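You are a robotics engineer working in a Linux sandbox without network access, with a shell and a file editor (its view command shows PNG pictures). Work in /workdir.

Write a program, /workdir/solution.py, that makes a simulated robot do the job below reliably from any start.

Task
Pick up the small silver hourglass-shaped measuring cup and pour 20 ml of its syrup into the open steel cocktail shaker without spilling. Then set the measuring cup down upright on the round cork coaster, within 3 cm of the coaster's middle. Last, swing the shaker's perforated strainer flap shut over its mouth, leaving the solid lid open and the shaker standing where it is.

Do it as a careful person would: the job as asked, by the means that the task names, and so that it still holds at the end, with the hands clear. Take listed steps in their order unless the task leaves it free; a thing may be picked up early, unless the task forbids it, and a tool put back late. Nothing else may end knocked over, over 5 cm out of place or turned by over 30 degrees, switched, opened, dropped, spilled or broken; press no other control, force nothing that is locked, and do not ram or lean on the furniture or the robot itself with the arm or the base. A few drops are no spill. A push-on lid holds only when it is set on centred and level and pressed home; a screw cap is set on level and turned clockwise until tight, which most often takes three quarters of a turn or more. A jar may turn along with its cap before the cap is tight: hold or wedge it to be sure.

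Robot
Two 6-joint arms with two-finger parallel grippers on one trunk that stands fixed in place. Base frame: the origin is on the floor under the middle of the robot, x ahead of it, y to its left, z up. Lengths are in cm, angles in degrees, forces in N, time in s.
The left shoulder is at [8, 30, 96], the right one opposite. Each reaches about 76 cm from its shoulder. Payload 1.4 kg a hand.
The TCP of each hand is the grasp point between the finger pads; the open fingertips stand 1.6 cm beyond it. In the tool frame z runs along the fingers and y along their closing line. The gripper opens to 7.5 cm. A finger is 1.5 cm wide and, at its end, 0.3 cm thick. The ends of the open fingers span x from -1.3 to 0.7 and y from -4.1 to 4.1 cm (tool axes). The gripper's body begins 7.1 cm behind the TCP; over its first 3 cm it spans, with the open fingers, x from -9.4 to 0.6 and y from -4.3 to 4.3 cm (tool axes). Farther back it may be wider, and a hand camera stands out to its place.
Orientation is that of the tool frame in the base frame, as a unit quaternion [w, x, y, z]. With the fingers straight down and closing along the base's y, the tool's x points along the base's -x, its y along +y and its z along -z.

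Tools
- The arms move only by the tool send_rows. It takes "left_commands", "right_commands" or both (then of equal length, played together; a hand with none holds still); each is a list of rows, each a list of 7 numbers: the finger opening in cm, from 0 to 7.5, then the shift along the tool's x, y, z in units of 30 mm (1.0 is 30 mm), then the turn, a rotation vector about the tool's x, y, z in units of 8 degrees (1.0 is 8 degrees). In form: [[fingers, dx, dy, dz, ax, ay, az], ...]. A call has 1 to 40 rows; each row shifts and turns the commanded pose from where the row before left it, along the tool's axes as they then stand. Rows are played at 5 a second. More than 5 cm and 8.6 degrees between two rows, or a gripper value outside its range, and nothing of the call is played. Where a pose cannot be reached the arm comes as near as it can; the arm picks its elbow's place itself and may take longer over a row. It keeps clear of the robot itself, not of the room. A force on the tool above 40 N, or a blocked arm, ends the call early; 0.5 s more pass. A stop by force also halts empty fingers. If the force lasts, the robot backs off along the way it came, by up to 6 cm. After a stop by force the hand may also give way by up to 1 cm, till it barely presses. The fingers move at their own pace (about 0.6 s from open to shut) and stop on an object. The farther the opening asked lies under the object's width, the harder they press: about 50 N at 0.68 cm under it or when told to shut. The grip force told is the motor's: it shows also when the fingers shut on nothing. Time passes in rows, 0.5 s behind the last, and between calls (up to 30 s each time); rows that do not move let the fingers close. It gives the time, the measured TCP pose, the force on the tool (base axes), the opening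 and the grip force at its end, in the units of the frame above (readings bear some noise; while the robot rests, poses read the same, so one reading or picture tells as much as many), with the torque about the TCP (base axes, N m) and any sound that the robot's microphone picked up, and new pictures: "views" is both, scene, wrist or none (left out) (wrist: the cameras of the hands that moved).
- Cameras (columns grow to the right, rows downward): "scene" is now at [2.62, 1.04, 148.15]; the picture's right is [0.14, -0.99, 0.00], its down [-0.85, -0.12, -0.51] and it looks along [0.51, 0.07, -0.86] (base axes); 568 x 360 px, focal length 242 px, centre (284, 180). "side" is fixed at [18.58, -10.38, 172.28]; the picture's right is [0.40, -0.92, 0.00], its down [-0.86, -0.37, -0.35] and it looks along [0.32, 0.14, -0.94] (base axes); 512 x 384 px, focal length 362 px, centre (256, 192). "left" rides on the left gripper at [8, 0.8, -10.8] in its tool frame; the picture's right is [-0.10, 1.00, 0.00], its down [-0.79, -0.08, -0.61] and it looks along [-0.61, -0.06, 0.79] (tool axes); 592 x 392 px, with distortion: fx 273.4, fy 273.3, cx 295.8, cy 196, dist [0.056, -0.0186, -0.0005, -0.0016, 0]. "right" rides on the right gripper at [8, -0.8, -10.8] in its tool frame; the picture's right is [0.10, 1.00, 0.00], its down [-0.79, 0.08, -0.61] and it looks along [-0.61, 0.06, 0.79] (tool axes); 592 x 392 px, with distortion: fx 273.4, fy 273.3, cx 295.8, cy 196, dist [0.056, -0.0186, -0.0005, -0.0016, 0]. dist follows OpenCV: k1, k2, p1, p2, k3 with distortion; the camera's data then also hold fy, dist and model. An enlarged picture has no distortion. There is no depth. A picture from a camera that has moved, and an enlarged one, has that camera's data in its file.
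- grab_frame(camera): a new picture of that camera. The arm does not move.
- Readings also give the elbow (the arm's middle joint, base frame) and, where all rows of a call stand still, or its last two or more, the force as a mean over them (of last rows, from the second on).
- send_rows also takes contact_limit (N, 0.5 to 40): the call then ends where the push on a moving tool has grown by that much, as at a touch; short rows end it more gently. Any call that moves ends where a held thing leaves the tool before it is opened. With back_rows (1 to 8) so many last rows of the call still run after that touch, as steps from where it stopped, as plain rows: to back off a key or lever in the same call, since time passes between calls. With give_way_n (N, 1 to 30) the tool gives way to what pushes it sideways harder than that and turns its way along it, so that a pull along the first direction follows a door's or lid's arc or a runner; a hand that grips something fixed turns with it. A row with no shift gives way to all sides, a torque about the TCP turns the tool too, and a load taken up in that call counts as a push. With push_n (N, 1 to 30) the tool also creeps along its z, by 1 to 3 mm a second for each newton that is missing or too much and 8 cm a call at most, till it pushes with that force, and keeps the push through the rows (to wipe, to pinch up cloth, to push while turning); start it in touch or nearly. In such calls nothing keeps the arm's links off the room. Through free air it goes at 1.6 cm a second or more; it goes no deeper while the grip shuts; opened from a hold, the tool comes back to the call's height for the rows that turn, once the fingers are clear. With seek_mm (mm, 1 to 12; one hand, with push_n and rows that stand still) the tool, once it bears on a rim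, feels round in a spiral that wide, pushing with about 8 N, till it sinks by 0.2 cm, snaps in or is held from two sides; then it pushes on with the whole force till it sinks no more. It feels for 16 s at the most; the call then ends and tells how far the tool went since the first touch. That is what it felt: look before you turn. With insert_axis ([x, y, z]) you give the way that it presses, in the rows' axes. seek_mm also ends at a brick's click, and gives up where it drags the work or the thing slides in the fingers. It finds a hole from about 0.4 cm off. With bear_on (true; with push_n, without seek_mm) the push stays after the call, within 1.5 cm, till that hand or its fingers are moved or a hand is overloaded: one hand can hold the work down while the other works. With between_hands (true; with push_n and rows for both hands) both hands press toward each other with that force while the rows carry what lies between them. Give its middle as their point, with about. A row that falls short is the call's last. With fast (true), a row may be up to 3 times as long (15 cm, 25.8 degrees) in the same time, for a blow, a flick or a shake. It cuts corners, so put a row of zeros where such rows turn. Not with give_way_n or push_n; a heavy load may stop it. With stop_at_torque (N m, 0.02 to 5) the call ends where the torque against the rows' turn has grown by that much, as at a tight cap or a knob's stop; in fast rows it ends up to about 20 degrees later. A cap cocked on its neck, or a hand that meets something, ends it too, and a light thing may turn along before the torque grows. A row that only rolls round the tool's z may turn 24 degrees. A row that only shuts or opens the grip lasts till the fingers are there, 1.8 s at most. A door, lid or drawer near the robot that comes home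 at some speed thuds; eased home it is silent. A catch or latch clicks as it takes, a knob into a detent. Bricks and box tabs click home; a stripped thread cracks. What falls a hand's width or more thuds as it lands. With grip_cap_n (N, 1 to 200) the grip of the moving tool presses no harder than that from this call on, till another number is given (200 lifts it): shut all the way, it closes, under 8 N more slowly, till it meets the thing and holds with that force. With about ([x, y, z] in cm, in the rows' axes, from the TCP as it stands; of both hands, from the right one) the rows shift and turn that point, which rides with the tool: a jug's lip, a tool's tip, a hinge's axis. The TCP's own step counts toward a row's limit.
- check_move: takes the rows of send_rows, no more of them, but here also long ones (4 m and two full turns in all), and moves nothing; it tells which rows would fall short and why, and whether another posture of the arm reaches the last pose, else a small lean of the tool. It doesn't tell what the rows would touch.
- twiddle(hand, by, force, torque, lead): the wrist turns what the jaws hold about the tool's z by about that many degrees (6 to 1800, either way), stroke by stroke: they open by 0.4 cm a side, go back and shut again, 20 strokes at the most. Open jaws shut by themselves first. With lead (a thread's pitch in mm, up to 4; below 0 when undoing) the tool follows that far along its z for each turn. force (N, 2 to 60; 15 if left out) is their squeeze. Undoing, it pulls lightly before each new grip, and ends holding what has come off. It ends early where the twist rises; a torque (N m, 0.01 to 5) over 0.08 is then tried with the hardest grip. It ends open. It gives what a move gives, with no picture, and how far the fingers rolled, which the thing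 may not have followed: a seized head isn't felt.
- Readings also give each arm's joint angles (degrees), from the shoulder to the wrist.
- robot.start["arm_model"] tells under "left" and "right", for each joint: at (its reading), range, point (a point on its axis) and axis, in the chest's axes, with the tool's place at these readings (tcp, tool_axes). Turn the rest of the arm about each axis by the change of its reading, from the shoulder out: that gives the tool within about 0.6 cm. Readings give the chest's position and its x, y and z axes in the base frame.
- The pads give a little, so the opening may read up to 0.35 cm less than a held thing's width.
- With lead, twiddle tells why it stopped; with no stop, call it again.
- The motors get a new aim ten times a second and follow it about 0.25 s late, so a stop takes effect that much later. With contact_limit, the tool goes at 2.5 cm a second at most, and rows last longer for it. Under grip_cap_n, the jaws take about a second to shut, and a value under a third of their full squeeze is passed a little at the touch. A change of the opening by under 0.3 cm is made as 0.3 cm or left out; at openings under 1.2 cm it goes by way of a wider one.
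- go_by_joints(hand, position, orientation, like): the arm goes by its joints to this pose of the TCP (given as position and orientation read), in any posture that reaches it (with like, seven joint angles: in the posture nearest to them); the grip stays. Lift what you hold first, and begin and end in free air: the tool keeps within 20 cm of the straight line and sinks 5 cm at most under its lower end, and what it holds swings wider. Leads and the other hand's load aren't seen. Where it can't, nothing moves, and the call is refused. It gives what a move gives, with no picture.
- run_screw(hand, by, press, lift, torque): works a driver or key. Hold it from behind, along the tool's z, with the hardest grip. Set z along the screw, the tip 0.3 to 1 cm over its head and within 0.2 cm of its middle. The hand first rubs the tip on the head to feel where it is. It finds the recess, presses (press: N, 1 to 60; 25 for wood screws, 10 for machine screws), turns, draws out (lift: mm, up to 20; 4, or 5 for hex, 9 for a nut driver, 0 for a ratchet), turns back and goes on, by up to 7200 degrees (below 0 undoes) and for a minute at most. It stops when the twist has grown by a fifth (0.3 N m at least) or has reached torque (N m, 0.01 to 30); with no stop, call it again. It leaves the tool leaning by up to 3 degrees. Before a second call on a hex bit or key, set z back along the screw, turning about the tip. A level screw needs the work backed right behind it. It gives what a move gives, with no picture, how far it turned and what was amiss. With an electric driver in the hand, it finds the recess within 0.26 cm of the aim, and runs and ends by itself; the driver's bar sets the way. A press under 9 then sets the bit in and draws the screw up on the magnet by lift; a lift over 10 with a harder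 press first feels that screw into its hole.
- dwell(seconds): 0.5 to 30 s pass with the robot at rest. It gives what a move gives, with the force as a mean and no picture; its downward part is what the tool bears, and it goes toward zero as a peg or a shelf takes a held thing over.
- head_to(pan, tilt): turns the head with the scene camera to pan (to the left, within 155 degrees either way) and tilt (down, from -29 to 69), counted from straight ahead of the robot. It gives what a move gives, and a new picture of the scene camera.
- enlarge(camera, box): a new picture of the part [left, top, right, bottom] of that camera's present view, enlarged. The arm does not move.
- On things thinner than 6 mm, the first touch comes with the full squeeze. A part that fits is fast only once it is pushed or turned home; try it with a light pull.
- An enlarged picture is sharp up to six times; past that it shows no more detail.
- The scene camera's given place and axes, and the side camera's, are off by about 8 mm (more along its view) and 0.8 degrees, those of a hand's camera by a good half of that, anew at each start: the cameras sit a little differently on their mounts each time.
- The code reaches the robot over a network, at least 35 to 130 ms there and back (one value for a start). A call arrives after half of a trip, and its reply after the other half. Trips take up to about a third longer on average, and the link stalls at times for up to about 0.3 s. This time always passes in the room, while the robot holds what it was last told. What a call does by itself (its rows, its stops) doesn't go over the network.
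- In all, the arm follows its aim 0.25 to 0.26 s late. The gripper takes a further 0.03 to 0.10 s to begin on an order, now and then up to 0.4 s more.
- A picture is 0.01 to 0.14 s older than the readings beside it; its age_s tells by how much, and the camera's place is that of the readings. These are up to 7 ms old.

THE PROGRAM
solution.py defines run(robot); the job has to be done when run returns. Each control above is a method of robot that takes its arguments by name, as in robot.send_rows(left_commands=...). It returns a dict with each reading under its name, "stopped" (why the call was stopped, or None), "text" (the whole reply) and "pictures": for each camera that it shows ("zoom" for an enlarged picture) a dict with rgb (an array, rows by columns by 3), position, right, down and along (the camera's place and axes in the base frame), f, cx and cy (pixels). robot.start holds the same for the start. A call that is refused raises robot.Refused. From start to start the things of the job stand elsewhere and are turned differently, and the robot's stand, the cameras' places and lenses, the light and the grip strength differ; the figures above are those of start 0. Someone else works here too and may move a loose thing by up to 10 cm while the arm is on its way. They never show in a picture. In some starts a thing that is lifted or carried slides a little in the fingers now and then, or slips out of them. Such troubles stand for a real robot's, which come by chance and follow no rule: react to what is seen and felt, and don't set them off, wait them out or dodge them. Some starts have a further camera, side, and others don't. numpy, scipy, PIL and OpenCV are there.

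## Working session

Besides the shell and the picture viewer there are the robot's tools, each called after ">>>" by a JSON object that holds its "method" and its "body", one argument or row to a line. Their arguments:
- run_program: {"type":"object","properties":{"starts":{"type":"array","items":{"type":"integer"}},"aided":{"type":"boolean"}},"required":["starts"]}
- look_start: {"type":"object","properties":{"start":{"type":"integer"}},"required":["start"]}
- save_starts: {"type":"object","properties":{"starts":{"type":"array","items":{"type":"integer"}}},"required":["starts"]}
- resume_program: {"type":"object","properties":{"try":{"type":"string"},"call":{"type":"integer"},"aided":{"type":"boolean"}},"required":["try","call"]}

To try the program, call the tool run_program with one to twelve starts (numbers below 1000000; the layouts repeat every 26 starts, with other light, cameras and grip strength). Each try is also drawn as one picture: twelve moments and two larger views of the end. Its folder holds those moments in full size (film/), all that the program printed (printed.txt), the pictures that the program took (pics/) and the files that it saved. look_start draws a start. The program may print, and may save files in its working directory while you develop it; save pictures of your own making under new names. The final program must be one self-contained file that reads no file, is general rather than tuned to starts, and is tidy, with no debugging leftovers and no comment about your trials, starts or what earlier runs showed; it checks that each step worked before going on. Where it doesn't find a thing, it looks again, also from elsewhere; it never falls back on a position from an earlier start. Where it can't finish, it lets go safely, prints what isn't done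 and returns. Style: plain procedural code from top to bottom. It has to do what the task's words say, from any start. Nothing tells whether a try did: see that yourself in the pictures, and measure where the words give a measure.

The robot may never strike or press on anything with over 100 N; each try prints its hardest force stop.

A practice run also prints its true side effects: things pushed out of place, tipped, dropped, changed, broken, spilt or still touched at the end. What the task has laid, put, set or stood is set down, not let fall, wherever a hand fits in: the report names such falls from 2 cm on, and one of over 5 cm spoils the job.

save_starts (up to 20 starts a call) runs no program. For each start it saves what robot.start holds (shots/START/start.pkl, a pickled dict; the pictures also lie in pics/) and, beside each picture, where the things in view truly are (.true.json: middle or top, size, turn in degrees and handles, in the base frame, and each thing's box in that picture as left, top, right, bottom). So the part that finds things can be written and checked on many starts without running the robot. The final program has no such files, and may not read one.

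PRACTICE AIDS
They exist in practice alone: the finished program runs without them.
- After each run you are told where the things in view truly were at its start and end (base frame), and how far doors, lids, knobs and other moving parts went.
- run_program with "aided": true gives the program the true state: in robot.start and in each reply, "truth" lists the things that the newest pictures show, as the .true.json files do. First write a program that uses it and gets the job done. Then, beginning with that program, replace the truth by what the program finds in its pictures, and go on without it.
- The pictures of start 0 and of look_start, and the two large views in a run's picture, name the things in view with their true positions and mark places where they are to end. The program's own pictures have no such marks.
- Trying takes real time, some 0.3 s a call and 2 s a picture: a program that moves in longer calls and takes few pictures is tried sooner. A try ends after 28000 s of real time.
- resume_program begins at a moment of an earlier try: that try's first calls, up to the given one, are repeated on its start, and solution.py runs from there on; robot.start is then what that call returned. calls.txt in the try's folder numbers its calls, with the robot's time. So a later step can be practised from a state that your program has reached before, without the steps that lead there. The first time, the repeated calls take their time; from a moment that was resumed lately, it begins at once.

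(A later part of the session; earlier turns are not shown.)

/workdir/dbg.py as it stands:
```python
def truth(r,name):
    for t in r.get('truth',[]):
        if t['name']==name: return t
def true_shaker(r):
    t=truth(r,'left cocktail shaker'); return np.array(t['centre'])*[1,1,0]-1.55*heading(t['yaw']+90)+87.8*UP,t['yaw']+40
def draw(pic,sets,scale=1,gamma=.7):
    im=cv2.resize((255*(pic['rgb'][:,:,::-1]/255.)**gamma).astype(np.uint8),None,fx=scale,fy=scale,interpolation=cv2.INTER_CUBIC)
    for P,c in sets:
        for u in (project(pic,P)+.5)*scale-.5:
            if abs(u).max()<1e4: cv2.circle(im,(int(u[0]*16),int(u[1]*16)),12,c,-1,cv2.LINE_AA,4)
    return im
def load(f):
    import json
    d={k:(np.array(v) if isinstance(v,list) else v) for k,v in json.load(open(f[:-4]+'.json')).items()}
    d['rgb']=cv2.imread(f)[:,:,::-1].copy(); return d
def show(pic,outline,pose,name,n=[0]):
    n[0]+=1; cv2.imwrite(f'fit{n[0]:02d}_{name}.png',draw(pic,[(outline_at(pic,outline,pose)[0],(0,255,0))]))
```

View /workdir/runs/029_start4454/film.png

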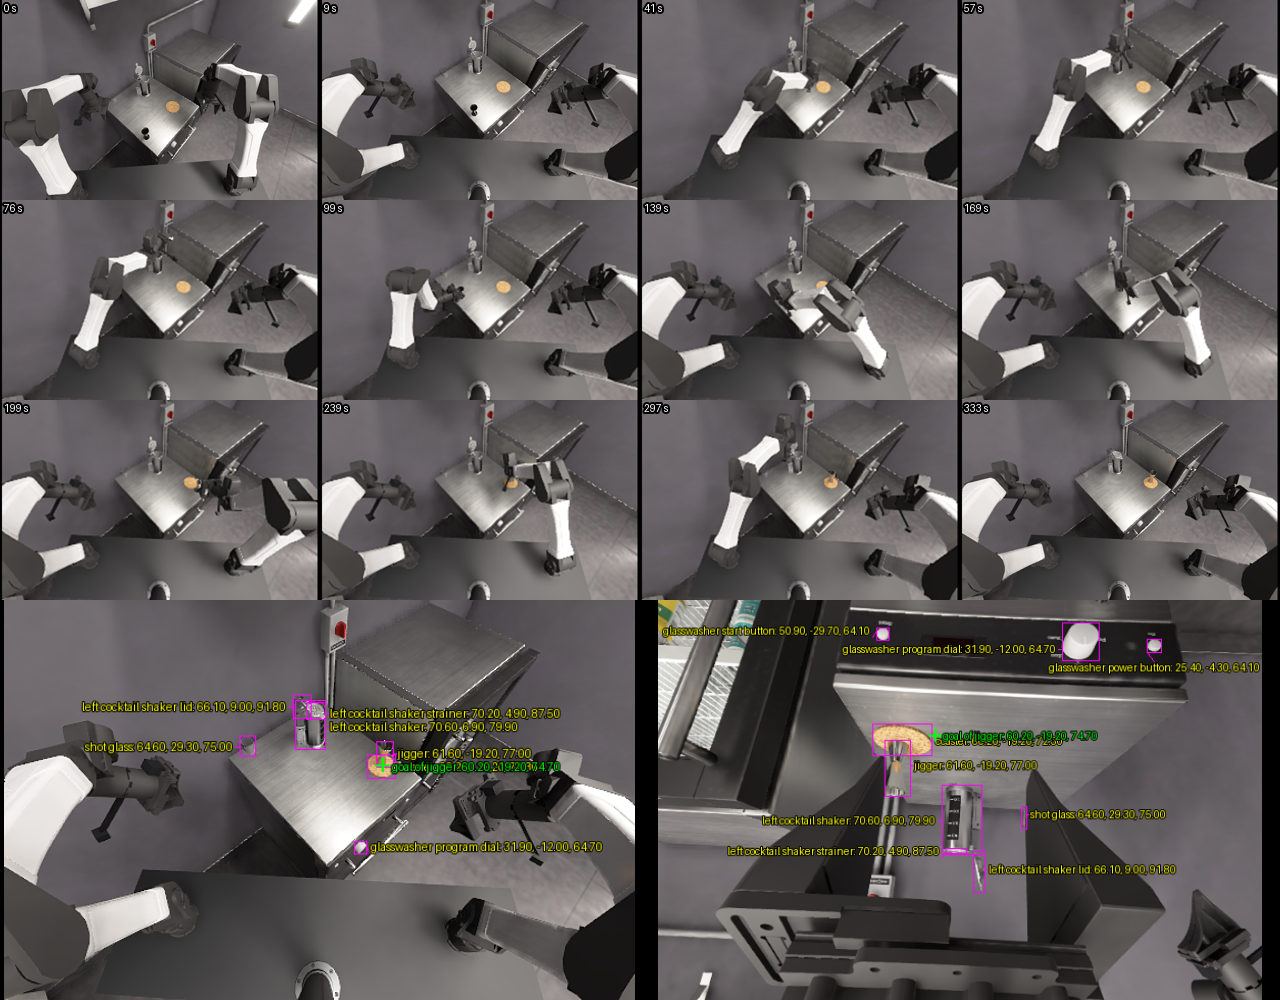

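```bash
cd /workdir; ls; wc -l parts/*.py; cat build.sh final.sh
```

```text
__pycache__
build.sh
cal_ref.txt
dbg.py
dev.py
e.py
e10.py
e11.py
e12.py
e13.py
e9.py
ecommon.py
ed.py
exp_common.py
final.sh
layouts.py
lib0.py
log.py
lv.py
mont.py
o1.txt
o2.txt
o3.txt
o4.txt
parts
parts_v1
parts_v2
parts_v3
pics
plan_test.py
pt2.py
q1.pkl
q2.pkl
runs
scenes.pkl
shaker.json
shfit.py
shots
sm.py
solution.py
start0
summ.py
t1.py
t10.py
t11.py
t12.py
t13.py
t14.py
t15.py
t16.py
t17.py
t18.py
t19.py
t2.py
t20.py
t21.py
t22.py
t23.py
t24.py
t25.py
t26.py
t27.py
t28.py
t29.py
t3.py
t30-r.py
t30.py
t31.py
t32.py
t33.py
t34.py
t35.py
t36.py
t37.py
t38.py
t39.py
t4.py
t40.py
t41.py
t42.py
t43.py
t44.py
t45.py
t46.py
t47.py
t48.py
t49.py
t5.py
t50.py
t51.py
t52.py
t53.py
t54.py
t55.py
t56.py
t57.py
t58.py
t59.py
t6.py
t60.py
t61.py
t62.py
t7.py
t8.py
tab.py
v
vis.py
x1.py
x2.py
x3.py
x4.py
x5.py
x6.py
   85 parts/00_head.py
   81 parts/10_geometry.py
  316 parts/20_vision.py
  123 parts/30_arm.py
  129 parts/40_model.py
  263 parts/50_survey.py
  233 parts/60_plan.py
  365 parts/70_job.py
 1595 total
#!/bin/bash
# dev build: parts + (optional experiment files) + logging
cd /workdir; cat parts/*.py dbg.py "$@" log.py > solution.py; python3 -m py_compile solution.py && python3 -m pyflakes solution.py 2>/dev/null
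#!/bin/bash
# clean build: parts without logging
cd /workdir; cat parts/*.py | grep -v '^ *LOG(' | grep -v '^ *global DBG' > solution.py; python3 -m py_compile solution.py; grep -n "LOG\|DBG" solution.py; wc -l solution.py
```

```bash
cd /workdir; cat parts/00_head.py parts/10_geometry.py parts/20_vision.py
```

```text
"""Pour 20 ml from the measuring cup into the shaker, set the cup on the coaster, shut the strainer flap.

Lengths are in cm and angles in degrees. Poses are pairs (position, axes).
"""
from functools import partial

import cv2
import numpy as np
from scipy.ndimage import grey_erosion, map_coordinates, minimum_filter
from scipy.spatial.transform import Rotation

FORWARD, LEFT, UP = np.eye(3)
ORIGIN = np.zeros(3), np.eye(3)
SIDE = {"left": 1, "right": -1}
OTHER = {"left": "right", "right": "left"}
DOSE = 20.0

# The measuring cup: outer radius over height.
CUP_Z = [0.0, 3.35, 3.55, 8.8]
CUP_R = [1.86, 0.885, 0.885, 2.17]
CUP_HEIGHT = CUP_Z[-1]
# Two ways to hold it: the TCP in the cup's frame, the fingers' pitch and their opening on it. By the rim it can be taken
# anywhere. Round the waist it can't slide out, but the hand's camera then has to hang past the worktop's edge.
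RIM = (0.4, 0.0, 5.9), 30.0, 4.05
WAIST = (0.2, 0.0, 2.5), 20.0, 2.65
GRIP_FORCE = 25
LOST_WIDTH = 1.2
# The hand's way from a standing cup, as (back, up); the yaws that it may have there; the heights at which it may carry.
STAND_OFF = (0, 2.5), (4.5, 3.0), (9.0, 5.0)
YAWS = np.arange(-120, 121, 10)
LIFTS = np.arange(2.2, 28, 5)
CARRY_STEPS = np.array(list(np.ndindex(3, 3, 3, 3))) - 1
CARRY_EFFORT = 0.15 * np.linalg.norm(CARRY_STEPS * [1, 1, 1, 0.5], axis=1)
# The syrup in ml at levels in the cup, and how much of it the cup keeps at tilts.
LEVELS = [3.7, 4.5, 5.0, 5.5, 6.0, 6.5, 7.0, 7.5, 8.0, 8.5]
VOLUMES = [0.0, 2.3, 4.2, 6.6, 9.5, 12.9, 16.8, 21.4, 26.6, 32.5]
KEPT = [0.0, 1.2, 5.0, 9.7, 16.8]
KEPT_TILTS = [84, 76, 69, 60, 45]
POUR_TILTS = np.array([0.0, 18, 30, 42, 54, 66, 78])

# The shaker. Azimuths count from the strainer's hinge.
SHAKER_RADIUS = 3.4
SHAKER_HEIGHT = 15.8
HINGE_RADIUS = 4.2
HANDLE_AZIMUTH = 50.0
LID_AZIMUTH = 100.0
FLAP_OPEN = 102.0
# A flap's radius, its disc's and its tab's offset from the hinge, the tab's half width and where it begins.
STRAINER_SHAPE = 3.14, -0.24, 0.18, 0.8, 8.0
LID_SHAPE = 3.45, 0.17, 0.45, 1.03, 7.6
# The handle's blocks: outer radius, half width, lower and upper end.
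HANDLE_BLOCKS = (6.55, 2.0, -SHAKER_HEIGHT, -6.05), (6.05, 1.65, -6.05, -1.1)
# Where a fingertip may push the strainer: the distance from the hinge, the offset along it, and a cost for the risk of missing.
PUSH_SPOTS = np.array([(4.2, 0, 0), (5.8, 0, 0.02), (4.4, -1.6, 0.03), (4.4, 1.6, 0.03), (7.2, 0, 0.08),
                       (8.3, 0, 0.15), (8.6, -0.35, 0.3), (8.6, 0.35, 0.3)])

COASTER_RADIUS = 5.0
COASTER_HEIGHT = 0.6
TOP_HALF = (27.0, 23.0)
TOP_HEIGHT = 72.0
# For each thing: its origin's height over the top, the height and radius of a ball round it, and the least quality of a fit
# from afar and from close by.
THINGS = {"shaker": (SHAKER_HEIGHT, -3.0, 14.5, 0.4, 0.27), "cup": (0.0, 4.4, 7.0, 0.5, 0.42),
          "coaster": (COASTER_HEIGHT, 0.0, 7.5, 0.55, 0.5), "glass": (0.0, 3.0, 6.5, 0.53, 0.5)}
MOVED = 2.0

# The arms.
UPPER_ARM = 26.4
FOREARM = 25.23
LINK = 7.38
WRIST_TO_TCP = np.array([4.34, 0.0, 16.7])
ARM_RADIUS = 4.5
FINGER_EDGES = [
    (0.84, -3.97, 0.78, 0.82, -4.37, -1.37), (0.85, -4.44, -1.67, 0.86, -6.0, -5.42),
    (0.93, -5.88, -6.37, 0.91, -4.28, -6.35), (0.75, -3.66, 0.27, 0.84, -3.99, -5.72),
    (-1.99, -3.87, 0.23, -5.23, -3.93, -4.24), (0.56, -6.01, -6.41, -1.24, -6.02, -6.4),
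    (0.11, -2.99, -7.17, 0.1, -0.29, -7.15), (0.85, 3.95, 0.78, 0.81, 4.38, -1.37),
    (0.83, 4.47, -1.65, 0.8, 6.04, -5.4), (0.81, 0.78, -6.51, 0.81, 4.07, -6.49),
    (0.77, 3.64, 0.27, 0.84, 3.99, -5.72), (-2.19, 3.83, 0.12, -4.31, 3.91, -2.86)]


class Trouble(Exception):
    """A step has not worked."""


# ---------------------------------------------------------------- geometry


def unit(v):
    return v / np.linalg.norm(v, axis=-1, keepdims=True)


def heading(azimuth):
    a = np.radians(azimuth)
    return np.array([np.cos(a), np.sin(a), 0.0])


def azimuth_of(v):
    return np.degrees(np.arctan2(v[1], v[0]))


def wrap(angle):
    return (angle + 180) % 360 - 180


def turn(vector):
    """Rotation matrix of a rotation vector in degrees."""
    return cv2.Rodrigues(np.radians(np.asarray(vector, float)))[0]


def turn_between(R0, R1):
    """Rotation vector in degrees from R0 to R1, in R0's axes."""
    return Rotation.from_matrix(R0.T @ R1).as_rotvec(degrees=True)


def tool_axes(yaw, pitch, roll=0.0):
    """Tool frame whose fingers point to an azimuth and down by a pitch."""
    return turn(yaw * UP) @ turn([0, 90 + pitch, 0]) @ turn(roll * UP)


def angle_between(a, b):
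    return np.degrees(np.arccos(np.clip(unit(a) @ unit(b), -1, 1)))


def leaning_to(axis):
    """Smallest rotation that takes the vertical to this axis."""
    v = np.cross(UP, axis)
    return turn(v / max(np.linalg.norm(v), 1e-9) * angle_between(UP, axis))


def stood_along(pose, axis):
    return pose[0], leaning_to(axis) @ leaning_to(pose[1][:, 2]).T @ pose[1]


def compose(a, b):
    """Poses are pairs (position, axes); b is given in a's frame."""
    return a[0] + a[1] @ b[0], a[1] @ b[1]


def inverse(a):
    return -a[1].T @ a[0], a[1].T


def placed(pose, points):
    return pose[0] + points @ pose[1].T


def shifted(pose, by):
    return pose[0] + by, pose[1]


def between(a, b, step, angle):
    """Evenly spaced poses after a, up to and including b."""
    w = turn_between(a[1], b[1])
    n = int(max(1, np.ceil(np.linalg.norm(b[0] - a[0]) / step), np.ceil(np.linalg.norm(w) / angle)))
    return [(a[0] + (b[0] - a[0]) * k / n, a[1] @ turn(w * k / n)) for k in range(1, n + 1)]


def grid(*axes):
    return np.stack(np.meshgrid(*axes, indexing="ij"), -1).reshape(-1, len(axes))


def span(half, step):
    return np.arange(-int(half / step), int(half / step) + 1) * step


# ---------------------------------------------------------------- fitting outlines to pictures


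def project(pic, X):
    d = np.asarray(X) - pic["position"]
    depth = np.maximum(d @ pic["along"], 1e-3)
    x, y = d @ pic["right"] / depth, d @ pic["down"] / depth
    if "dist" in pic:
        r2 = np.minimum(x * x + y * y, 2.5)
        k = 1 + pic["dist"][0] * r2 + pic["dist"][1] * r2 * r2
        x, y = x * k, y * k
    return np.stack([pic["cx"] + pic["f"] * x, pic["cy"] + pic["f"] * y], -1)


def ray_of(pic, pixel):
    """Lines of sight through pixels of a picture without distortion."""
    xy = (np.asarray(pixel, float) - [pic["cx"], pic["cy"]]) / pic["f"]
    return unit(pic["along"] + xy @ np.array([pic["right"], pic["down"]]))


def size_of(pic):
    return np.array(pic["rgb"].shape[1::-1])


def in_view(pic, X, border=3):
    u = project(pic, X)
    inside = (u >= border).all(-1) & (u < size_of(pic) - border).all(-1)
    return inside & (sample(pic["mask"], u) == 0) if "mask" in pic else inside


def moved_camera(pic, pose):
    out = dict(pic, position=pose[0] + pose[1] @ pic["position"])
    out.update({k: pose[1] @ pic[k] for k in ("right", "down", "along")})
    return out


def sample(image, u):
    return map_coordinates(image, [u[..., 1], u[..., 0]], order=1, mode="nearest")


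def gradient(pic):
    """Brightness gradient in units of the picture's own grain."""
    if "gradient" not in pic:
        g = cv2.GaussianBlur(np.sqrt(pic["rgb"].astype(np.float32).mean(2) + 6), (0, 0), 0.9)
        gx, gy = cv2.Sobel(g, cv2.CV_32F, 1, 0) / 8, cv2.Sobel(g, cv2.CV_32F, 0, 1) / 8
        grain = max(np.median(np.hypot(gx, gy)), 0.02)
        pic["gradient"] = [a * (1 - pic.get("mask", 0)) / grain for a in (gx, gy)]
    return pic["gradient"]


def edge_field(pic, spread):
    """Direction of the edges round each pixel, as a vector at twice their angle."""
    if ("field", spread) not in pic:
        gx, gy = gradient(pic)
        power = gx * gx + gy * gy + 25
        c, s = (cv2.GaussianBlur(a / power, (0, 0), spread) for a in (gx * gx - gy * gy, 2 * gx * gy))
        field = np.stack([c, s], -1) / (np.hypot(c, s) + 0.6 / spread ** 0.5)[..., None]
        pic["field", spread] = np.pad(field, ((1, 1), (1, 1), (0, 0)))
    return pic["field", spread]


def edge_normals(pic, P, T):
    t = unit(project(pic, P + 0.01 * T) - project(pic, P) + 1e-12)
    return np.stack([-t[:, 1], t[:, 0]], -1)


def agreement(pic, P, T, versions, spread):
    """How well the outline, points P with tangents T, lies on edges in each of some slightly moved versions."""
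    n = edge_normals(pic, P, T)
    wanted = np.stack([n[:, 0] ** 2 - n[:, 1] ** 2, 2 * n[:, 0] * n[:, 1]], -1).astype(np.float32)
    u = np.clip(np.rint(project(pic, versions)) + 1, 0, size_of(pic) + 1).astype(int)
    return np.einsum("hpk,pk->h", edge_field(pic, spread)[u[..., 1], u[..., 0]], wanted) / len(P)


def edge_scores(pic, P, T, shifts, spread):
    """How well an outline lies on edges after each of the shifts."""
    parts = np.array_split(shifts, len(shifts) // 2000 + 1)
    return np.concatenate([agreement(pic, P + shifts.mean(0), T, P + part[:, None], spread) for part in parts])


def best_few(scores, places, apart, count):
    scores, picks = scores.copy(), []
    while len(picks) < count and np.isfinite(scores.max()):
        picks.append(scores.argmax())
        scores[np.linalg.norm(places - places[picks[-1]], axis=1) < apart] = -np.inf
    return picks


def outline_at(pic, outline, pose):
    """The parts of an outline that show in the picture with the thing at this pose."""
    p, R = pose
    P, T = outline((pic["position"] - p) @ R)
    return P @ R.T + p, T @ R.T


def pixel_shares(pic, P):
    """Weights that let points which crowd in the picture count as one."""
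    _, cell, count = np.unique(project(pic, P) // 4 @ [1, 1e5], return_inverse=True, return_counts=True)
    return 1 / count[cell]


def refine(pic, outline, pose, slack, reaches=(6, 4, 3, 2, 2)):
    """Pull an outline onto the edges near it. Slack is how far it may turn about x, y and z.

    Gives the pose and the share of the outline that lies on edges.
    """
    gx, gy = gradient(pic)
    stiffness = 1 / np.maximum(np.r_[1.0, 1.0, 1.0, slack], 1e-3) ** 2
    total, quality = np.zeros(6), 0.0
    for reach in reaches:
        P, T = outline_at(pic, outline, pose)
        seen, share = in_view(pic, P), pixel_shares(pic, P)
        if seen.sum() < 25:
            return pose, 0.0
        P, T = P[seen], T[seen]
        u, n, middle = project(pic, P), edge_normals(pic, P, T), P.mean(0)
        steps = span(reach, 0.25)
        sx, sy = (sample(g, u[:, None] + n[:, None] * steps[:, None]) for g in (gx, gy))
        edge = np.maximum(np.abs(sx * n[:, :1] + sy * n[:, 1:]) - np.abs(sx * n[:, 1:] - sy * n[:, :1]), 0)
        peak = np.pad(edge[:, 1:-1] * ((edge[:, 1:-1] >= edge[:, :-2]) & (edge[:, 1:-1] > edge[:, 2:])), ((0, 0), (1, 1)))
        pick = (peak / (peak + 4) * np.exp(-0.85 * (steps / reach) ** 2)).argmax(1)
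        offset, strength = steps[pick], peak[np.arange(len(P)), pick] ** 2
        weight = strength / (strength + 9)
        motions = list(np.eye(3)) + [np.radians(np.cross(a, P - middle)) for a in np.eye(3)]
        J = np.stack([((project(pic, P + 1e-3 * m) - u) * n).sum(1) * 1e3 for m in motions], 1)
        x = np.zeros(6)
        for _ in range(5):
            w = 0.15 * weight / (1 + ((offset - J @ x) / (0.35 * reach)) ** 2) ** 2
            x = np.linalg.solve(J.T @ (J * w[:, None]) + np.diag(stiffness), J.T @ (w * offset) - stiffness * total)
        total += x
        pose = middle + x[:3] + turn(x[3:]) @ (pose[0] - middle), turn(x[3:]) @ pose[1]
        quality = share[seen] @ (weight * (np.abs(offset - J @ x) < 1.2)) / max(share[seen].sum(), 0.45 * share.sum())
    return pose, quality


def best_fit(fits):
    return max(fits, key=lambda fit: fit[1])


def locate(pic, outline, pose, across, deep, slack, turns=((0, 0, 0),), tries=6):
    """Search for an outline round a pose: across and along the line of sight, and turned in the given ways."""
    guesses, scores, places = [], [], []
    middle = outline_at(pic, outline, pose)[0].mean(0)
    distance = np.linalg.norm(middle - pic["position"])
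    pixel, ray = distance / pic["f"], (middle - pic["position"]) / distance
    side = unit(np.cross(pic["down"], ray))
    for k, w in enumerate(turns):
        turned = middle + turn(w) @ (pose[0] - middle), turn(w) @ pose[1]
        P, T = outline_at(pic, outline, turned)
        zoom_per_cm = P.std(0).max() * 1.7 / distance
        G = grid(span(across, 3 * pixel), span(across, 3 * pixel), span(deep, 3.5 * pixel / zoom_per_cm))
        shifts = G @ np.array([side, np.cross(ray, side), ray])
        score = edge_scores(pic, P[::2], T[::2], shifts, 2.5)
        for i in best_few(score, G * [1, 1, zoom_per_cm], 7 * pixel, tries):
            guesses.append(shifted(turned, shifts[i]))
            scores.append(score[i])
    pose, quality = best_fit(refine(pic, outline, guesses[i], slack) for i in np.argsort(scores)[::-1][:tries])
    return best_fit([(pose, quality), refine(pic, outline, pose, slack, (5, 3, 2, 2))])


# ---------------------------------------------------------------- outlines of the things


def ring(centre, radius, step, a=FORWARD, b=LEFT, start=0, end=360):
    count = max(4, int(np.radians(end - start) * radius / step))
    t = np.radians(start + (end - start) * (np.arange(count)[:, None] + 0.5) / count)
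    return centre + radius * (np.cos(t) * a + np.sin(t) * b), np.cos(t) * b - np.sin(t) * a


def line(a, b, step):
    a, b = np.array(a, float), np.array(b, float)
    count = max(2, int(np.linalg.norm(b - a) / step))
    return a + (np.arange(count)[:, None] + 0.5) / count * (b - a), np.tile(unit(b - a), (count, 1))


def polygon(corners, step):
    return [line(corners[i - 1], corners[i], step) for i in range(len(corners))]


def cone_sides(z0, r0, z1, r1, eye, step):
    cosine = (r0 + (r1 - r0) / (z1 - z0) * (eye[2] - z0)) / max(np.hypot(eye[0], eye[1]), 1e-6)
    if abs(cosine) >= 1:
        return []
    sides = [heading(azimuth_of(eye) + s * np.degrees(np.arccos(cosine))) for s in (-1, 1)]
    return [line(r0 * d + z0 * UP, r1 * d + z1 * UP, step) for d in sides]


def joined(parts):
    return tuple(np.vstack(x) for x in zip(*parts))


def unhidden(parts, eye, solid, depth):
    P, T = joined(parts)
    clear = ~solid(P[:, None] + unit(eye - P)[:, None] * np.arange(0.15, depth, 0.2)[:, None]).any(1)
    return P[clear], T[clear]


def cup_outline(eye, side_step=0.2):
    """The cup's frame has its origin in the middle of the foot."""
    parts = [ring(z * UP, r, step) for z, r, step in zip(CUP_Z, CUP_R, (0.1, 0.2, 0.2, 0.1))]
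    parts += cone_sides(CUP_Z[0], CUP_R[0], CUP_Z[1], CUP_R[1], eye, side_step)
    parts += cone_sides(CUP_Z[2], CUP_R[2], CUP_Z[3], CUP_R[3], eye, side_step)
    return unhidden(parts, eye, inside_cup, 9)


def inside_cup(Q):
    return np.hypot(Q[..., 0], Q[..., 1]) < np.interp(Q[..., 2], CUP_Z, CUP_R, left=-1, right=-1) - 0.01


def flap_frame(azimuth, opening):
    """Hinge point, direction to the tab, outer normal and hinge axis of a flap, from the shaker's mouth."""
    out, a = heading(azimuth), np.radians(opening)
    return HINGE_RADIUS * out, np.sin(a) * UP - np.cos(a) * out, np.cos(a) * UP + np.sin(a) * out, heading(azimuth + 90)


def flap_parts(azimuth, opening):
    """The outlines of a flap's disc and of its tab."""
    radius, lift, tab_lift, tab_half, tab_start = LID_SHAPE if azimuth else STRAINER_SHAPE
    hinge, up, normal, axis = flap_frame(azimuth, opening)
    corners = (tab_start, -1), (tab_start, 1), (9.4, 1), (9.4, -1)
    tab = polygon([hinge + tab_lift * normal + u * up + s * tab_half * axis for u, s in corners], 0.3)
    return [ring(hinge + HINGE_RADIUS * up + lift * normal, radius, 0.3, up, axis), joined(tab)]


def inside_shaker(Q, opening):
    z, radial, lateral = Q[..., 2], Q @ heading(HANDLE_AZIMUTH), np.abs(Q @ heading(HANDLE_AZIMUTH + 90))
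    inside = (Q[..., 0] ** 2 + Q[..., 1] ** 2 < 3.3 ** 2) & (z < -0.3)
    for far, half, _, high in HANDLE_BLOCKS:
        inside |= (radial > 3.5) & (radial < far - 0.03) & (lateral < half - 0.03) & (z < high - 0.03)
    for azimuth, angle, (radius, lift, *_) in (0, opening, STRAINER_SHAPE), (LID_AZIMUTH, FLAP_OPEN, LID_SHAPE):
        hinge, up, normal, _ = flap_frame(azimuth, angle)
        d = Q - (hinge + HINGE_RADIUS * up + lift * normal)
        inside |= (np.abs(d @ normal) < 0.11) & (np.einsum("...k,...k->...", d, d) < (radius - 0.3) ** 2)
    return inside


def shaker_outline(eye, opening=FLAP_OPEN):
    """The shaker's frame has its origin in the middle of the mouth and x toward the strainer's hinge."""
    parts = [ring(0.05 * UP, 3.36, 0.3), ring(-15.1 * UP, 3.3, 0.35), ring(-SHAKER_HEIGHT * UP, 3.3, 0.8)]
    parts += cone_sides(-15, 3.35, -0.3, 3.35, eye, 0.4) + flap_parts(0, opening) + flap_parts(LID_AZIMUTH, FLAP_OPEN)
    parts += [line(3.35 * heading(a) - 13.45 * UP, 3.35 * heading(a) - 2.35 * UP, 0.4) for a in (175.3, 226.6)]
    parts += [ring(z * UP, 3.35, 0.4, start=175.3, end=226.6) for z in (-13.45, -2.35)]
    out, side = heading(HANDLE_AZIMUTH), heading(HANDLE_AZIMUTH + 90)
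    for far, half, low, high in HANDLE_BLOCKS:
        corners = np.array([r * out + s * half * side for r, s in ((3.45, -1), (far, -1), (far, 1), (3.45, 1))])
        parts += polygon(corners + high * UP, 0.5) + [line(c + low * UP, c + high * UP, 0.5) for c in corners]
    return unhidden(parts, eye, lambda Q: inside_shaker(Q, opening), 16)


def tin_outline(eye):
    """What shows of the shaker whichever way it is turned."""
    return joined([ring(0.05 * UP, 3.36, 0.4), ring(-SHAKER_HEIGHT * UP, 3.3, 0.4, start=azimuth_of(eye) - 90, end=azimuth_of(eye) + 90)]
                  + cone_sides(-15, 3.35, -0.3, 3.35, eye, 0.6))


def coaster_outline(eye):
    return ring(0 * UP, COASTER_RADIUS, 0.25)


def glass_outline(eye):
    return joined([ring(6 * UP, 2.45, 0.25), ring(0 * UP, 1.75, 0.6)] + cone_sides(0, 1.75, 6, 2.45, eye, 0.5))


def top_outline(eye):
    """The worktop and the cabinet beside it. The frame is in the top's middle, with x toward the wall."""
    x, y = TOP_HALF
    parts = polygon([(x, y, 0), (-x, y, 0), (-x, -y, 0), (x, -y, 0)], 1.0)
    return joined(parts + [line((-18, -32.6, 14), (26, -32.6, 14), 1.5)])


def finger_outline(hand):
    """The edges of the open fingers that the hand's camera sees, in the tool frame."""
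    P, T = joined([line(e[:3], e[3:], 0.15) for e in FINGER_EDGES])
    mirror = [1, SIDE[hand], 1]
    return lambda eye: (P * mirror, T * mirror)


def outline_of(scene, name):
    return {"cup": cup_outline, "coaster": coaster_outline, "glass": glass_outline, "top": top_outline,
            "shaker": lambda eye: shaker_outline(eye, scene["opening"])}[name]


# ---------------------------------------------------------------- reading the syrup's level and the strainer's angle


def peak_of(values, places):
    k = values.argmax()
    weights = np.maximum(values - values[k] / 2, 0) * (np.abs(np.arange(len(values)) - k) < 7)
    return weights @ places / max(weights.sum(), 1e-9), values[k]


def syrup_level(pic, cup, highest):
    """The height in the cup at which its far inner wall turns dark, and the strength of that edge."""
    eye = placed(inverse(cup), pic["position"])
    z = np.arange(highest, 3.6, -0.02)
    around = np.array([heading(azimuth_of(-eye) + a) for a in span(50, 2)])
    wall = (np.interp(z, CUP_Z, CUP_R) - 0.06)[:, None, None] * around + z[:, None, None] * UP
    shade = sample(np.log(pic["rgb"].mean(2) + 10), project(pic, placed(cup, wall)))
    return peak_of(np.median(shade[:-8] - shade[8:], 1), z[4:-4])


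def strainer_angle(pic, shaker):
    """The angle at which the strainer's disc and tab lie best on edges, and how well they do."""
    eye, angles, scores = placed(inverse(shaker), pic["position"]), np.arange(-2, 107, 1.0), []
    shifts = grid(span(0.1, 0.1), span(0.1, 0.1), [0.0])
    for angle in angles:
        score = 0
        for part in flap_parts(0, angle):
            P, T = unhidden([part], eye, lambda Q: inside_shaker(Q, angle), 16)
            if len(P):
                share = len(P) / max(len(P), 0.6 * len(part[0]))
                score = score + share * edge_scores(pic, placed(shaker, P), T @ shaker[1].T, shifts, 1.2) / 2
        scores.append(np.max(score))
    return max(angles[np.argmax(scores)], 0), max(scores)
```

```bash
cd /workdir; cat parts/30_arm.py parts/40_model.py
```

```text
# ---------------------------------------------------------------- moving


def read_pose(reply, hand):
    w, x, y, z = reply[hand + "_orientation"]
    return np.array(reply[hand + "_position"], float), Rotation.from_quat([x, y, z, w]).as_matrix()


def new_arm(robot, hand):
    """What is known of an arm. Its camera's true seat is taken from where the fingers show."""
    pose = read_pose(robot.start, hand)
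    view = moved_camera(robot.start["pictures"][hand], inverse(pose))
    seat, quality = locate(dict(view), finger_outline(hand), ORIGIN, 1.6, 3.0, [0.3] * 3)
    return {"hand": hand, "aim": pose, "read": pose, "pose": pose, "lead": ORIGIN, "joint_errors": np.zeros(6),
            "opening": 7.5, "width": 7.5, "cup": None, "way_back": [], "adrift": False,
            "view": view, "seat": inverse(seat) if quality > 0.45 else ORIGIN}


def joint_motions(hand, pose):
    """How the tool shifts and turns at a pose, for one degree of each joint."""
    wrist, knuckle, *_, elbow = posture(hand, pose[0][None], pose[1][None])[1][0]
    out, z = unit((wrist - shoulder_of(hand)) * [1, 1, 0]), pose[1][:, 2]
    left = np.cross(UP, out)
    axes = np.array([UP, left, left, left, unit(np.cross(left, z)), z])
    points = np.array([shoulder_of(hand), shoulder_of(hand) + 2 * out, elbow, knuckle, wrist, wrist])
    return np.vstack([np.radians(np.cross(axes, pose[0] - points)).T, axes.T])


def true_pose(arm, reading):
    error = joint_motions(arm["hand"], reading) @ arm["joint_errors"]
    return reading[0] + error[:3], turn(error[3:]) @ reading[1]


def reading_for(arm, pose):
    """What the arm reads when its tool is truly at a pose."""
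    reading = pose
    for _ in range(3):
        error = joint_motions(arm["hand"], reading) @ arm["joint_errors"]
        reading = pose[0] - error[:3], turn(-error[3:]) @ pose[1]
    return reading


def rows_along(start, poses, opening):
    rows = []
    for pose in poses:
        shift, twist = (pose[0] - start[0]) @ start[1], turn_between(start[1], pose[1])
        rows.append([float(v) for v in (opening, *(shift / 3), *(twist / 8))])
        start = pose
    return rows


def play(robot, arm, poses, **options):
    """Go through poses, one a row, and check that the arm got there."""
    hand = arm["hand"]
    for first in range(0, len(poses), 40):
        aim = poses[first:first + 40][-1]
        readings = [reading_for(arm, pose) for pose in poses[first:first + 40]]
        rows = rows_along(reading_for(arm, arm["aim"]), readings, arm["opening"])
        reply = robot.send_rows(**{hand + "_commands": rows}, **options)
        arm.update(aim=aim, read=read_pose(reply, hand), width=reply[hand + "_gripper_width"], joints=reply[hand + "_joint angles"])
        arm["pose"] = true_pose(arm, arm["read"])
        LOG("rows", hand, len(rows), reply, arm)
        if reply["stopped"] or "out of reach" in reply["text"]:
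            arm.update(aim=arm["pose"], lead=ORIGIN, adrift=True)
        if reply["stopped"] or np.linalg.norm(arm["pose"][0] - aim[0]) > 4.5 or np.linalg.norm(turn_between(arm["pose"][1], aim[1])) > 9:
            raise Trouble(f"the {hand} arm didn't get through: {reply['stopped'] or 'it fell short'}")


def regain_aim(robot, arm):
    """After a stop or a pose out of reach, the arm's aim is known only roughly. In free air, set it anew."""
    hand, (position, axes) = arm["hand"], reading_for(arm, arm["aim"])
    x, y, z, w = Rotation.from_matrix(axes).as_quat().tolist()
    arm["adrift"] = False
    robot.go_by_joints(hand=hand, position=position.tolist(), orientation=[w, x, y, z], like=arm["joints"])
    play(robot, arm, [arm["aim"]])


def move(robot, arm, waypoints, step=2.0, angle=6.0, rest=1):
    """Go on straight lines through waypoints, with a gentle start and stop. The aim leads as last trimmed."""
    poses = [arm["aim"]]
    for p, R in waypoints:
        poses += between(poses[-1], (p + arm["lead"][0], arm["lead"][1] @ R), step / 4, angle / 4)
    marks, last = [0], len(poses) - 1
    while marks[-1] < last:
        marks.append(marks[-1] + min(4, len(marks), (last - marks[-1] + 2) // 2, last - marks[-1]))
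    play(robot, arm, [poses[k] for k in marks[1:]] + poses[-1:] * rest)


def trim(robot, arm, goal, within=0.25, angle=1.0):
    """Let the aim lead by as much as the soft joints leave the hand short of its goal."""
    for _ in range(4):
        miss, twist = goal[0] - arm["pose"][0], goal[1] @ turn_between(arm["pose"][1], goal[1])
        if np.linalg.norm(miss) < within and np.linalg.norm(twist) < angle:
            return
        lead = arm["lead"][0] + 0.8 * miss, turn_between(np.eye(3), arm["lead"][1]) + 0.8 * twist
        arm["lead"] = np.clip(lead[0], -1.8, 1.8), turn(np.clip(lead[1], -3, 3))
        move(robot, arm, [goal])


def go_to(robot, arm, goal, step=1.2, **exactness):
    move(robot, arm, [goal], step)
    trim(robot, arm, goal, **exactness)


def press_down(robot, arm, height, behind=0.55):
    """Sink in small steps till the hand stays so far behind its aim; that should be with the TCP near this height."""
    heights = [arm["pose"][0][2]]
    while heights[-1] > height - 2.0:
        play(robot, arm, [shifted(arm["aim"], -0.3 * UP)] * 2)
        heights.append(arm["pose"][0][2])
        lag = heights[-1] - arm["aim"][0][2]
        if len(heights) > 3 and heights[-4] - heights[-1] < 0.3 and lag > (behind if heights[-1] < height + 0.7 else 1.5):
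            LOG("pressed", np.array(heights) - height)
            return play(robot, arm, [shifted(arm["aim"], 0.7 * lag * UP)] * 2)
    raise Trouble("the hand found nothing to bear on")


def set_fingers(robot, arm, opening, rows=4, **options):
    if opening != arm["opening"]:
        arm["opening"] = opening
        play(robot, arm, [arm["aim"]] * rows, **options)


# ---------------------------------------------------------------- reach and clearance


def shoulder_of(hand):
    return np.array([6.0, 30.0 * SIDE[hand], 96.0])


def posture(hand, p, R):
    """For tool poses: the room left to the joints' limits (degrees) and points along the arm."""
    wrist = p - R @ WRIST_TO_TCP
    out = unit((wrist - shoulder_of(hand)) * [1, 1, 0])
    left = np.cross(UP, out)
    z = R[:, :, 2]
    link = np.arctan2((z * out).sum(1), z[:, 2]) % (2 * np.pi)
    swing = np.degrees(np.arcsin(np.clip((z * left).sum(1), -1, 1)))
    roll = np.degrees(np.arctan2((R[:, :, 0] * left).sum(1), (R[:, :, 1] * left).sum(1)))
    knuckle = wrist - LINK * (np.sin(link)[:, None] * out + np.cos(link)[:, None] * UP)
    shoulder = shoulder_of(hand) + 2 * out
    far, high = ((knuckle - shoulder) * out).sum(1), (knuckle - shoulder)[:, 2]
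    length = np.hypot(far, high)
    bend = np.arccos(np.clip((length ** 2 - UPPER_ARM ** 2 - FOREARM ** 2) / (2 * UPPER_ARM * FOREARM), -1, 1))
    lean = np.arctan2(far, high) - np.arctan2(FOREARM * np.sin(bend), UPPER_ARM + FOREARM * np.cos(bend))
    elbow = shoulder + UPPER_ARM * (np.sin(lean)[:, None] * out + np.cos(lean)[:, None] * UP)
    spare = np.min([7 * (UPPER_ARM + FOREARM - 0.3 - length), 150 - np.degrees(bend),
                    86 - np.abs(np.degrees(link - lean - bend)), 80 - np.abs(swing), 114 - np.abs(roll)], 0)
    joints = [wrist, knuckle] + [knuckle + (elbow - knuckle) * t for t in (0.25, 0.5, 0.75, 1.0)]
    return spare, np.stack(joints, 1)


def finger_points(width, step=1.5):
    """Points along the edges of both fingers, in the tool frame."""
    z = np.arange(1.5, -6.1, -step)
    thick = np.interp(z, [-6.0, -1.4, 1.5], [2.3, 0.62, 0.3])
    back = np.interp(z, [-6.0, -4.2, 0.2, 1.5], [-9.0, -5.2, -2.0, -1.3])
    edges = (0.8 + 0 * z, thick), ((back + 0.8) / 2, 0.8 * thick), (back, 0.2 + 0.25 * thick)
    return np.vstack([np.stack([x, s * (width / 2 + y), z], 1) for s in (-1, 1) for x, y in edges])


def body_points():
    """Points on the hull of the gripper's body and its camera, in the tool frame."""
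    body = grid([-9.4, -6.1, -2.7], [-4.3, -1.5, 1.5, 4.3], [-7.1, -10.1])
    underside = grid([0.8], np.linspace(-4.3, 4.3, 6), [-6.4, -8.3, -10.1])
    motor = grid([-7.0, -1.7], [-2.3, 2.3], [-13.0])
    stalk = [(x, 0, -12.3) for x in (1.0, 3.5, 6.0)]
    camera = grid([8.0, 10.6], [-2.0, 2.0], [-11.0, -13.8])
    return np.vstack([body, underside, motor, stalk, camera])


def cup_points(pose, heights=(0, 6.0, CUP_HEIGHT)):
    """Points on the hull of the measuring cup."""
    return placed(pose, np.vstack([ring(z * UP, np.interp(z, CUP_Z, CUP_R), 1.3)[0] for z in heights]))


def hand_points(width, cup=None):
    """The hull of a hand and of the cup that it may hold."""
    return np.vstack([finger_points(width), body_points()] + ([] if cup is None else [cup_points(cup)]))


def outside_both(a, b):
    """Distance from a solid, given the distances along two of its independent directions."""
    return np.hypot(np.maximum(a, 0), np.maximum(b, 0)) + np.minimum(np.maximum(a, b), 0)


def outside_column(P, foot, radius, height):
    x, y, z = np.moveaxis(P - foot, -1, 0)
    return outside_both(np.hypot(x, y) - radius, np.abs(z - height / 2) - height / 2)


def outside_flap(Q, azimuth, opening, radius, dome):
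    hinge, up, normal, axis = flap_frame(azimuth, opening)
    u, s, w = ((Q - hinge) @ direction for direction in (up, axis, normal))
    off_centre = np.hypot(u - HINGE_RADIUS, s)
    disc = outside_both(off_centre - radius, np.maximum(-0.3 - w, w - 0.3 - dome * np.maximum(1 - off_centre ** 2 / radius ** 2, 0)))
    tab = outside_both(outside_both(np.abs(u - 8.2) - 1.2, np.abs(s) - 1.0), np.abs(w - 0.3) - 0.2)
    return np.minimum(disc, tab)


def outside_things(P, scene, ignore):
    """Distance of points from the furniture, the wall and its switch, the robot's deck and the things.

    With the top ignored, only what reaches below it has to keep away from its edges.
    """
    u, v, z = np.moveaxis(placed(inverse(scene["top"]), P), -1, 0)
    Q, foot = placed(inverse(scene["shaker"]), P), -SHAKER_HEIGHT * UP
    off_edge = outside_both(np.abs(u) - TOP_HALF[0], np.abs(v) - TOP_HALF[1])
    gaps = [np.where(z < 0.3, off_edge, 99) if "top" in ignore else outside_both(off_edge, z), outside_both(off_edge - 4, z + 6),
            27 - u, np.maximum(v + 22.5, 19 - u), np.maximum(v + 31, np.maximum(-27 - u, z - 15.5)),
            np.maximum(P[..., 0] - 16, P[..., 2] - 89), outside_flap(Q, LID_AZIMUTH, FLAP_OPEN, 3.5, 1.2)]
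    if "tin" not in ignore:
        gaps.append(outside_column(Q, foot, SHAKER_RADIUS, SHAKER_HEIGHT))
        gaps.append(outside_column(Q, foot + 5 * heading(HANDLE_AZIMUTH), 2.1, SHAKER_HEIGHT - 0.8))
    if "strainer" not in ignore:
        gaps.append(outside_flap(Q, 0, scene["opening"], 3.2, 0))
    if "glass" in scene:
        gaps.append(outside_column(P, scene["glass"][0], 2.7, 6))
    if "cup" in scene and "cup" not in ignore:
        gaps.append(outside_column(P, scene["cup"][0], CUP_R[-1], CUP_HEIGHT))
    return np.min(gaps, 0)


def merit(hand, poses, scene, points, gaps, ignore=()):
    """For each tool pose: below 0 if it is out of reach or too close to something, up to 1 if it is comfortable.

    Gaps are the least and the wanted clearance. Poses like those at which the hand has had trouble count for less.
    """
    p, R = (np.array(x) for x in zip(*poses))
    spare, joints = posture(hand, p, R)
    rating = np.minimum(spare / 15, 1)
    near = np.flatnonzero(rating > -0.3)
    for part in np.array_split(near, len(near) // 500 + 1):
        P = p[part, None] + points @ R[part].transpose(0, 2, 1)
        other_hand = outside_column(P, parked(OTHER[hand])[0] - 2 * UP, 10, 32)
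        gap = np.minimum(np.minimum(outside_things(P, scene, ignore), other_hand).min(1),
                         outside_things(joints[part], scene, ignore).min(1) - ARM_RADIUS)
        rating[part] = np.minimum(rating[part], (gap - gaps[0]) / (gaps[1] - gaps[0]))
    for where, (place, axes) in scene["mishaps"]:
        rating[(where == hand) & (rating > 0) & (np.linalg.norm(p - place, axis=1) < 8) & (R[:, :, 2] @ axes[:, 2] > 0.96)] /= 2
    return np.where(spare / 15 > -0.3, rating, rating - 5)


def cost_of(rating):
    return np.exp(-5 * np.maximum(rating, -3))


def parked(hand):
    """Out of the head's view, with the hand's camera toward the worktop."""
    return np.array([30.0, 35.0 * SIDE[hand], 96.0]), tool_axes(-40 * SIDE[hand], 55)
```

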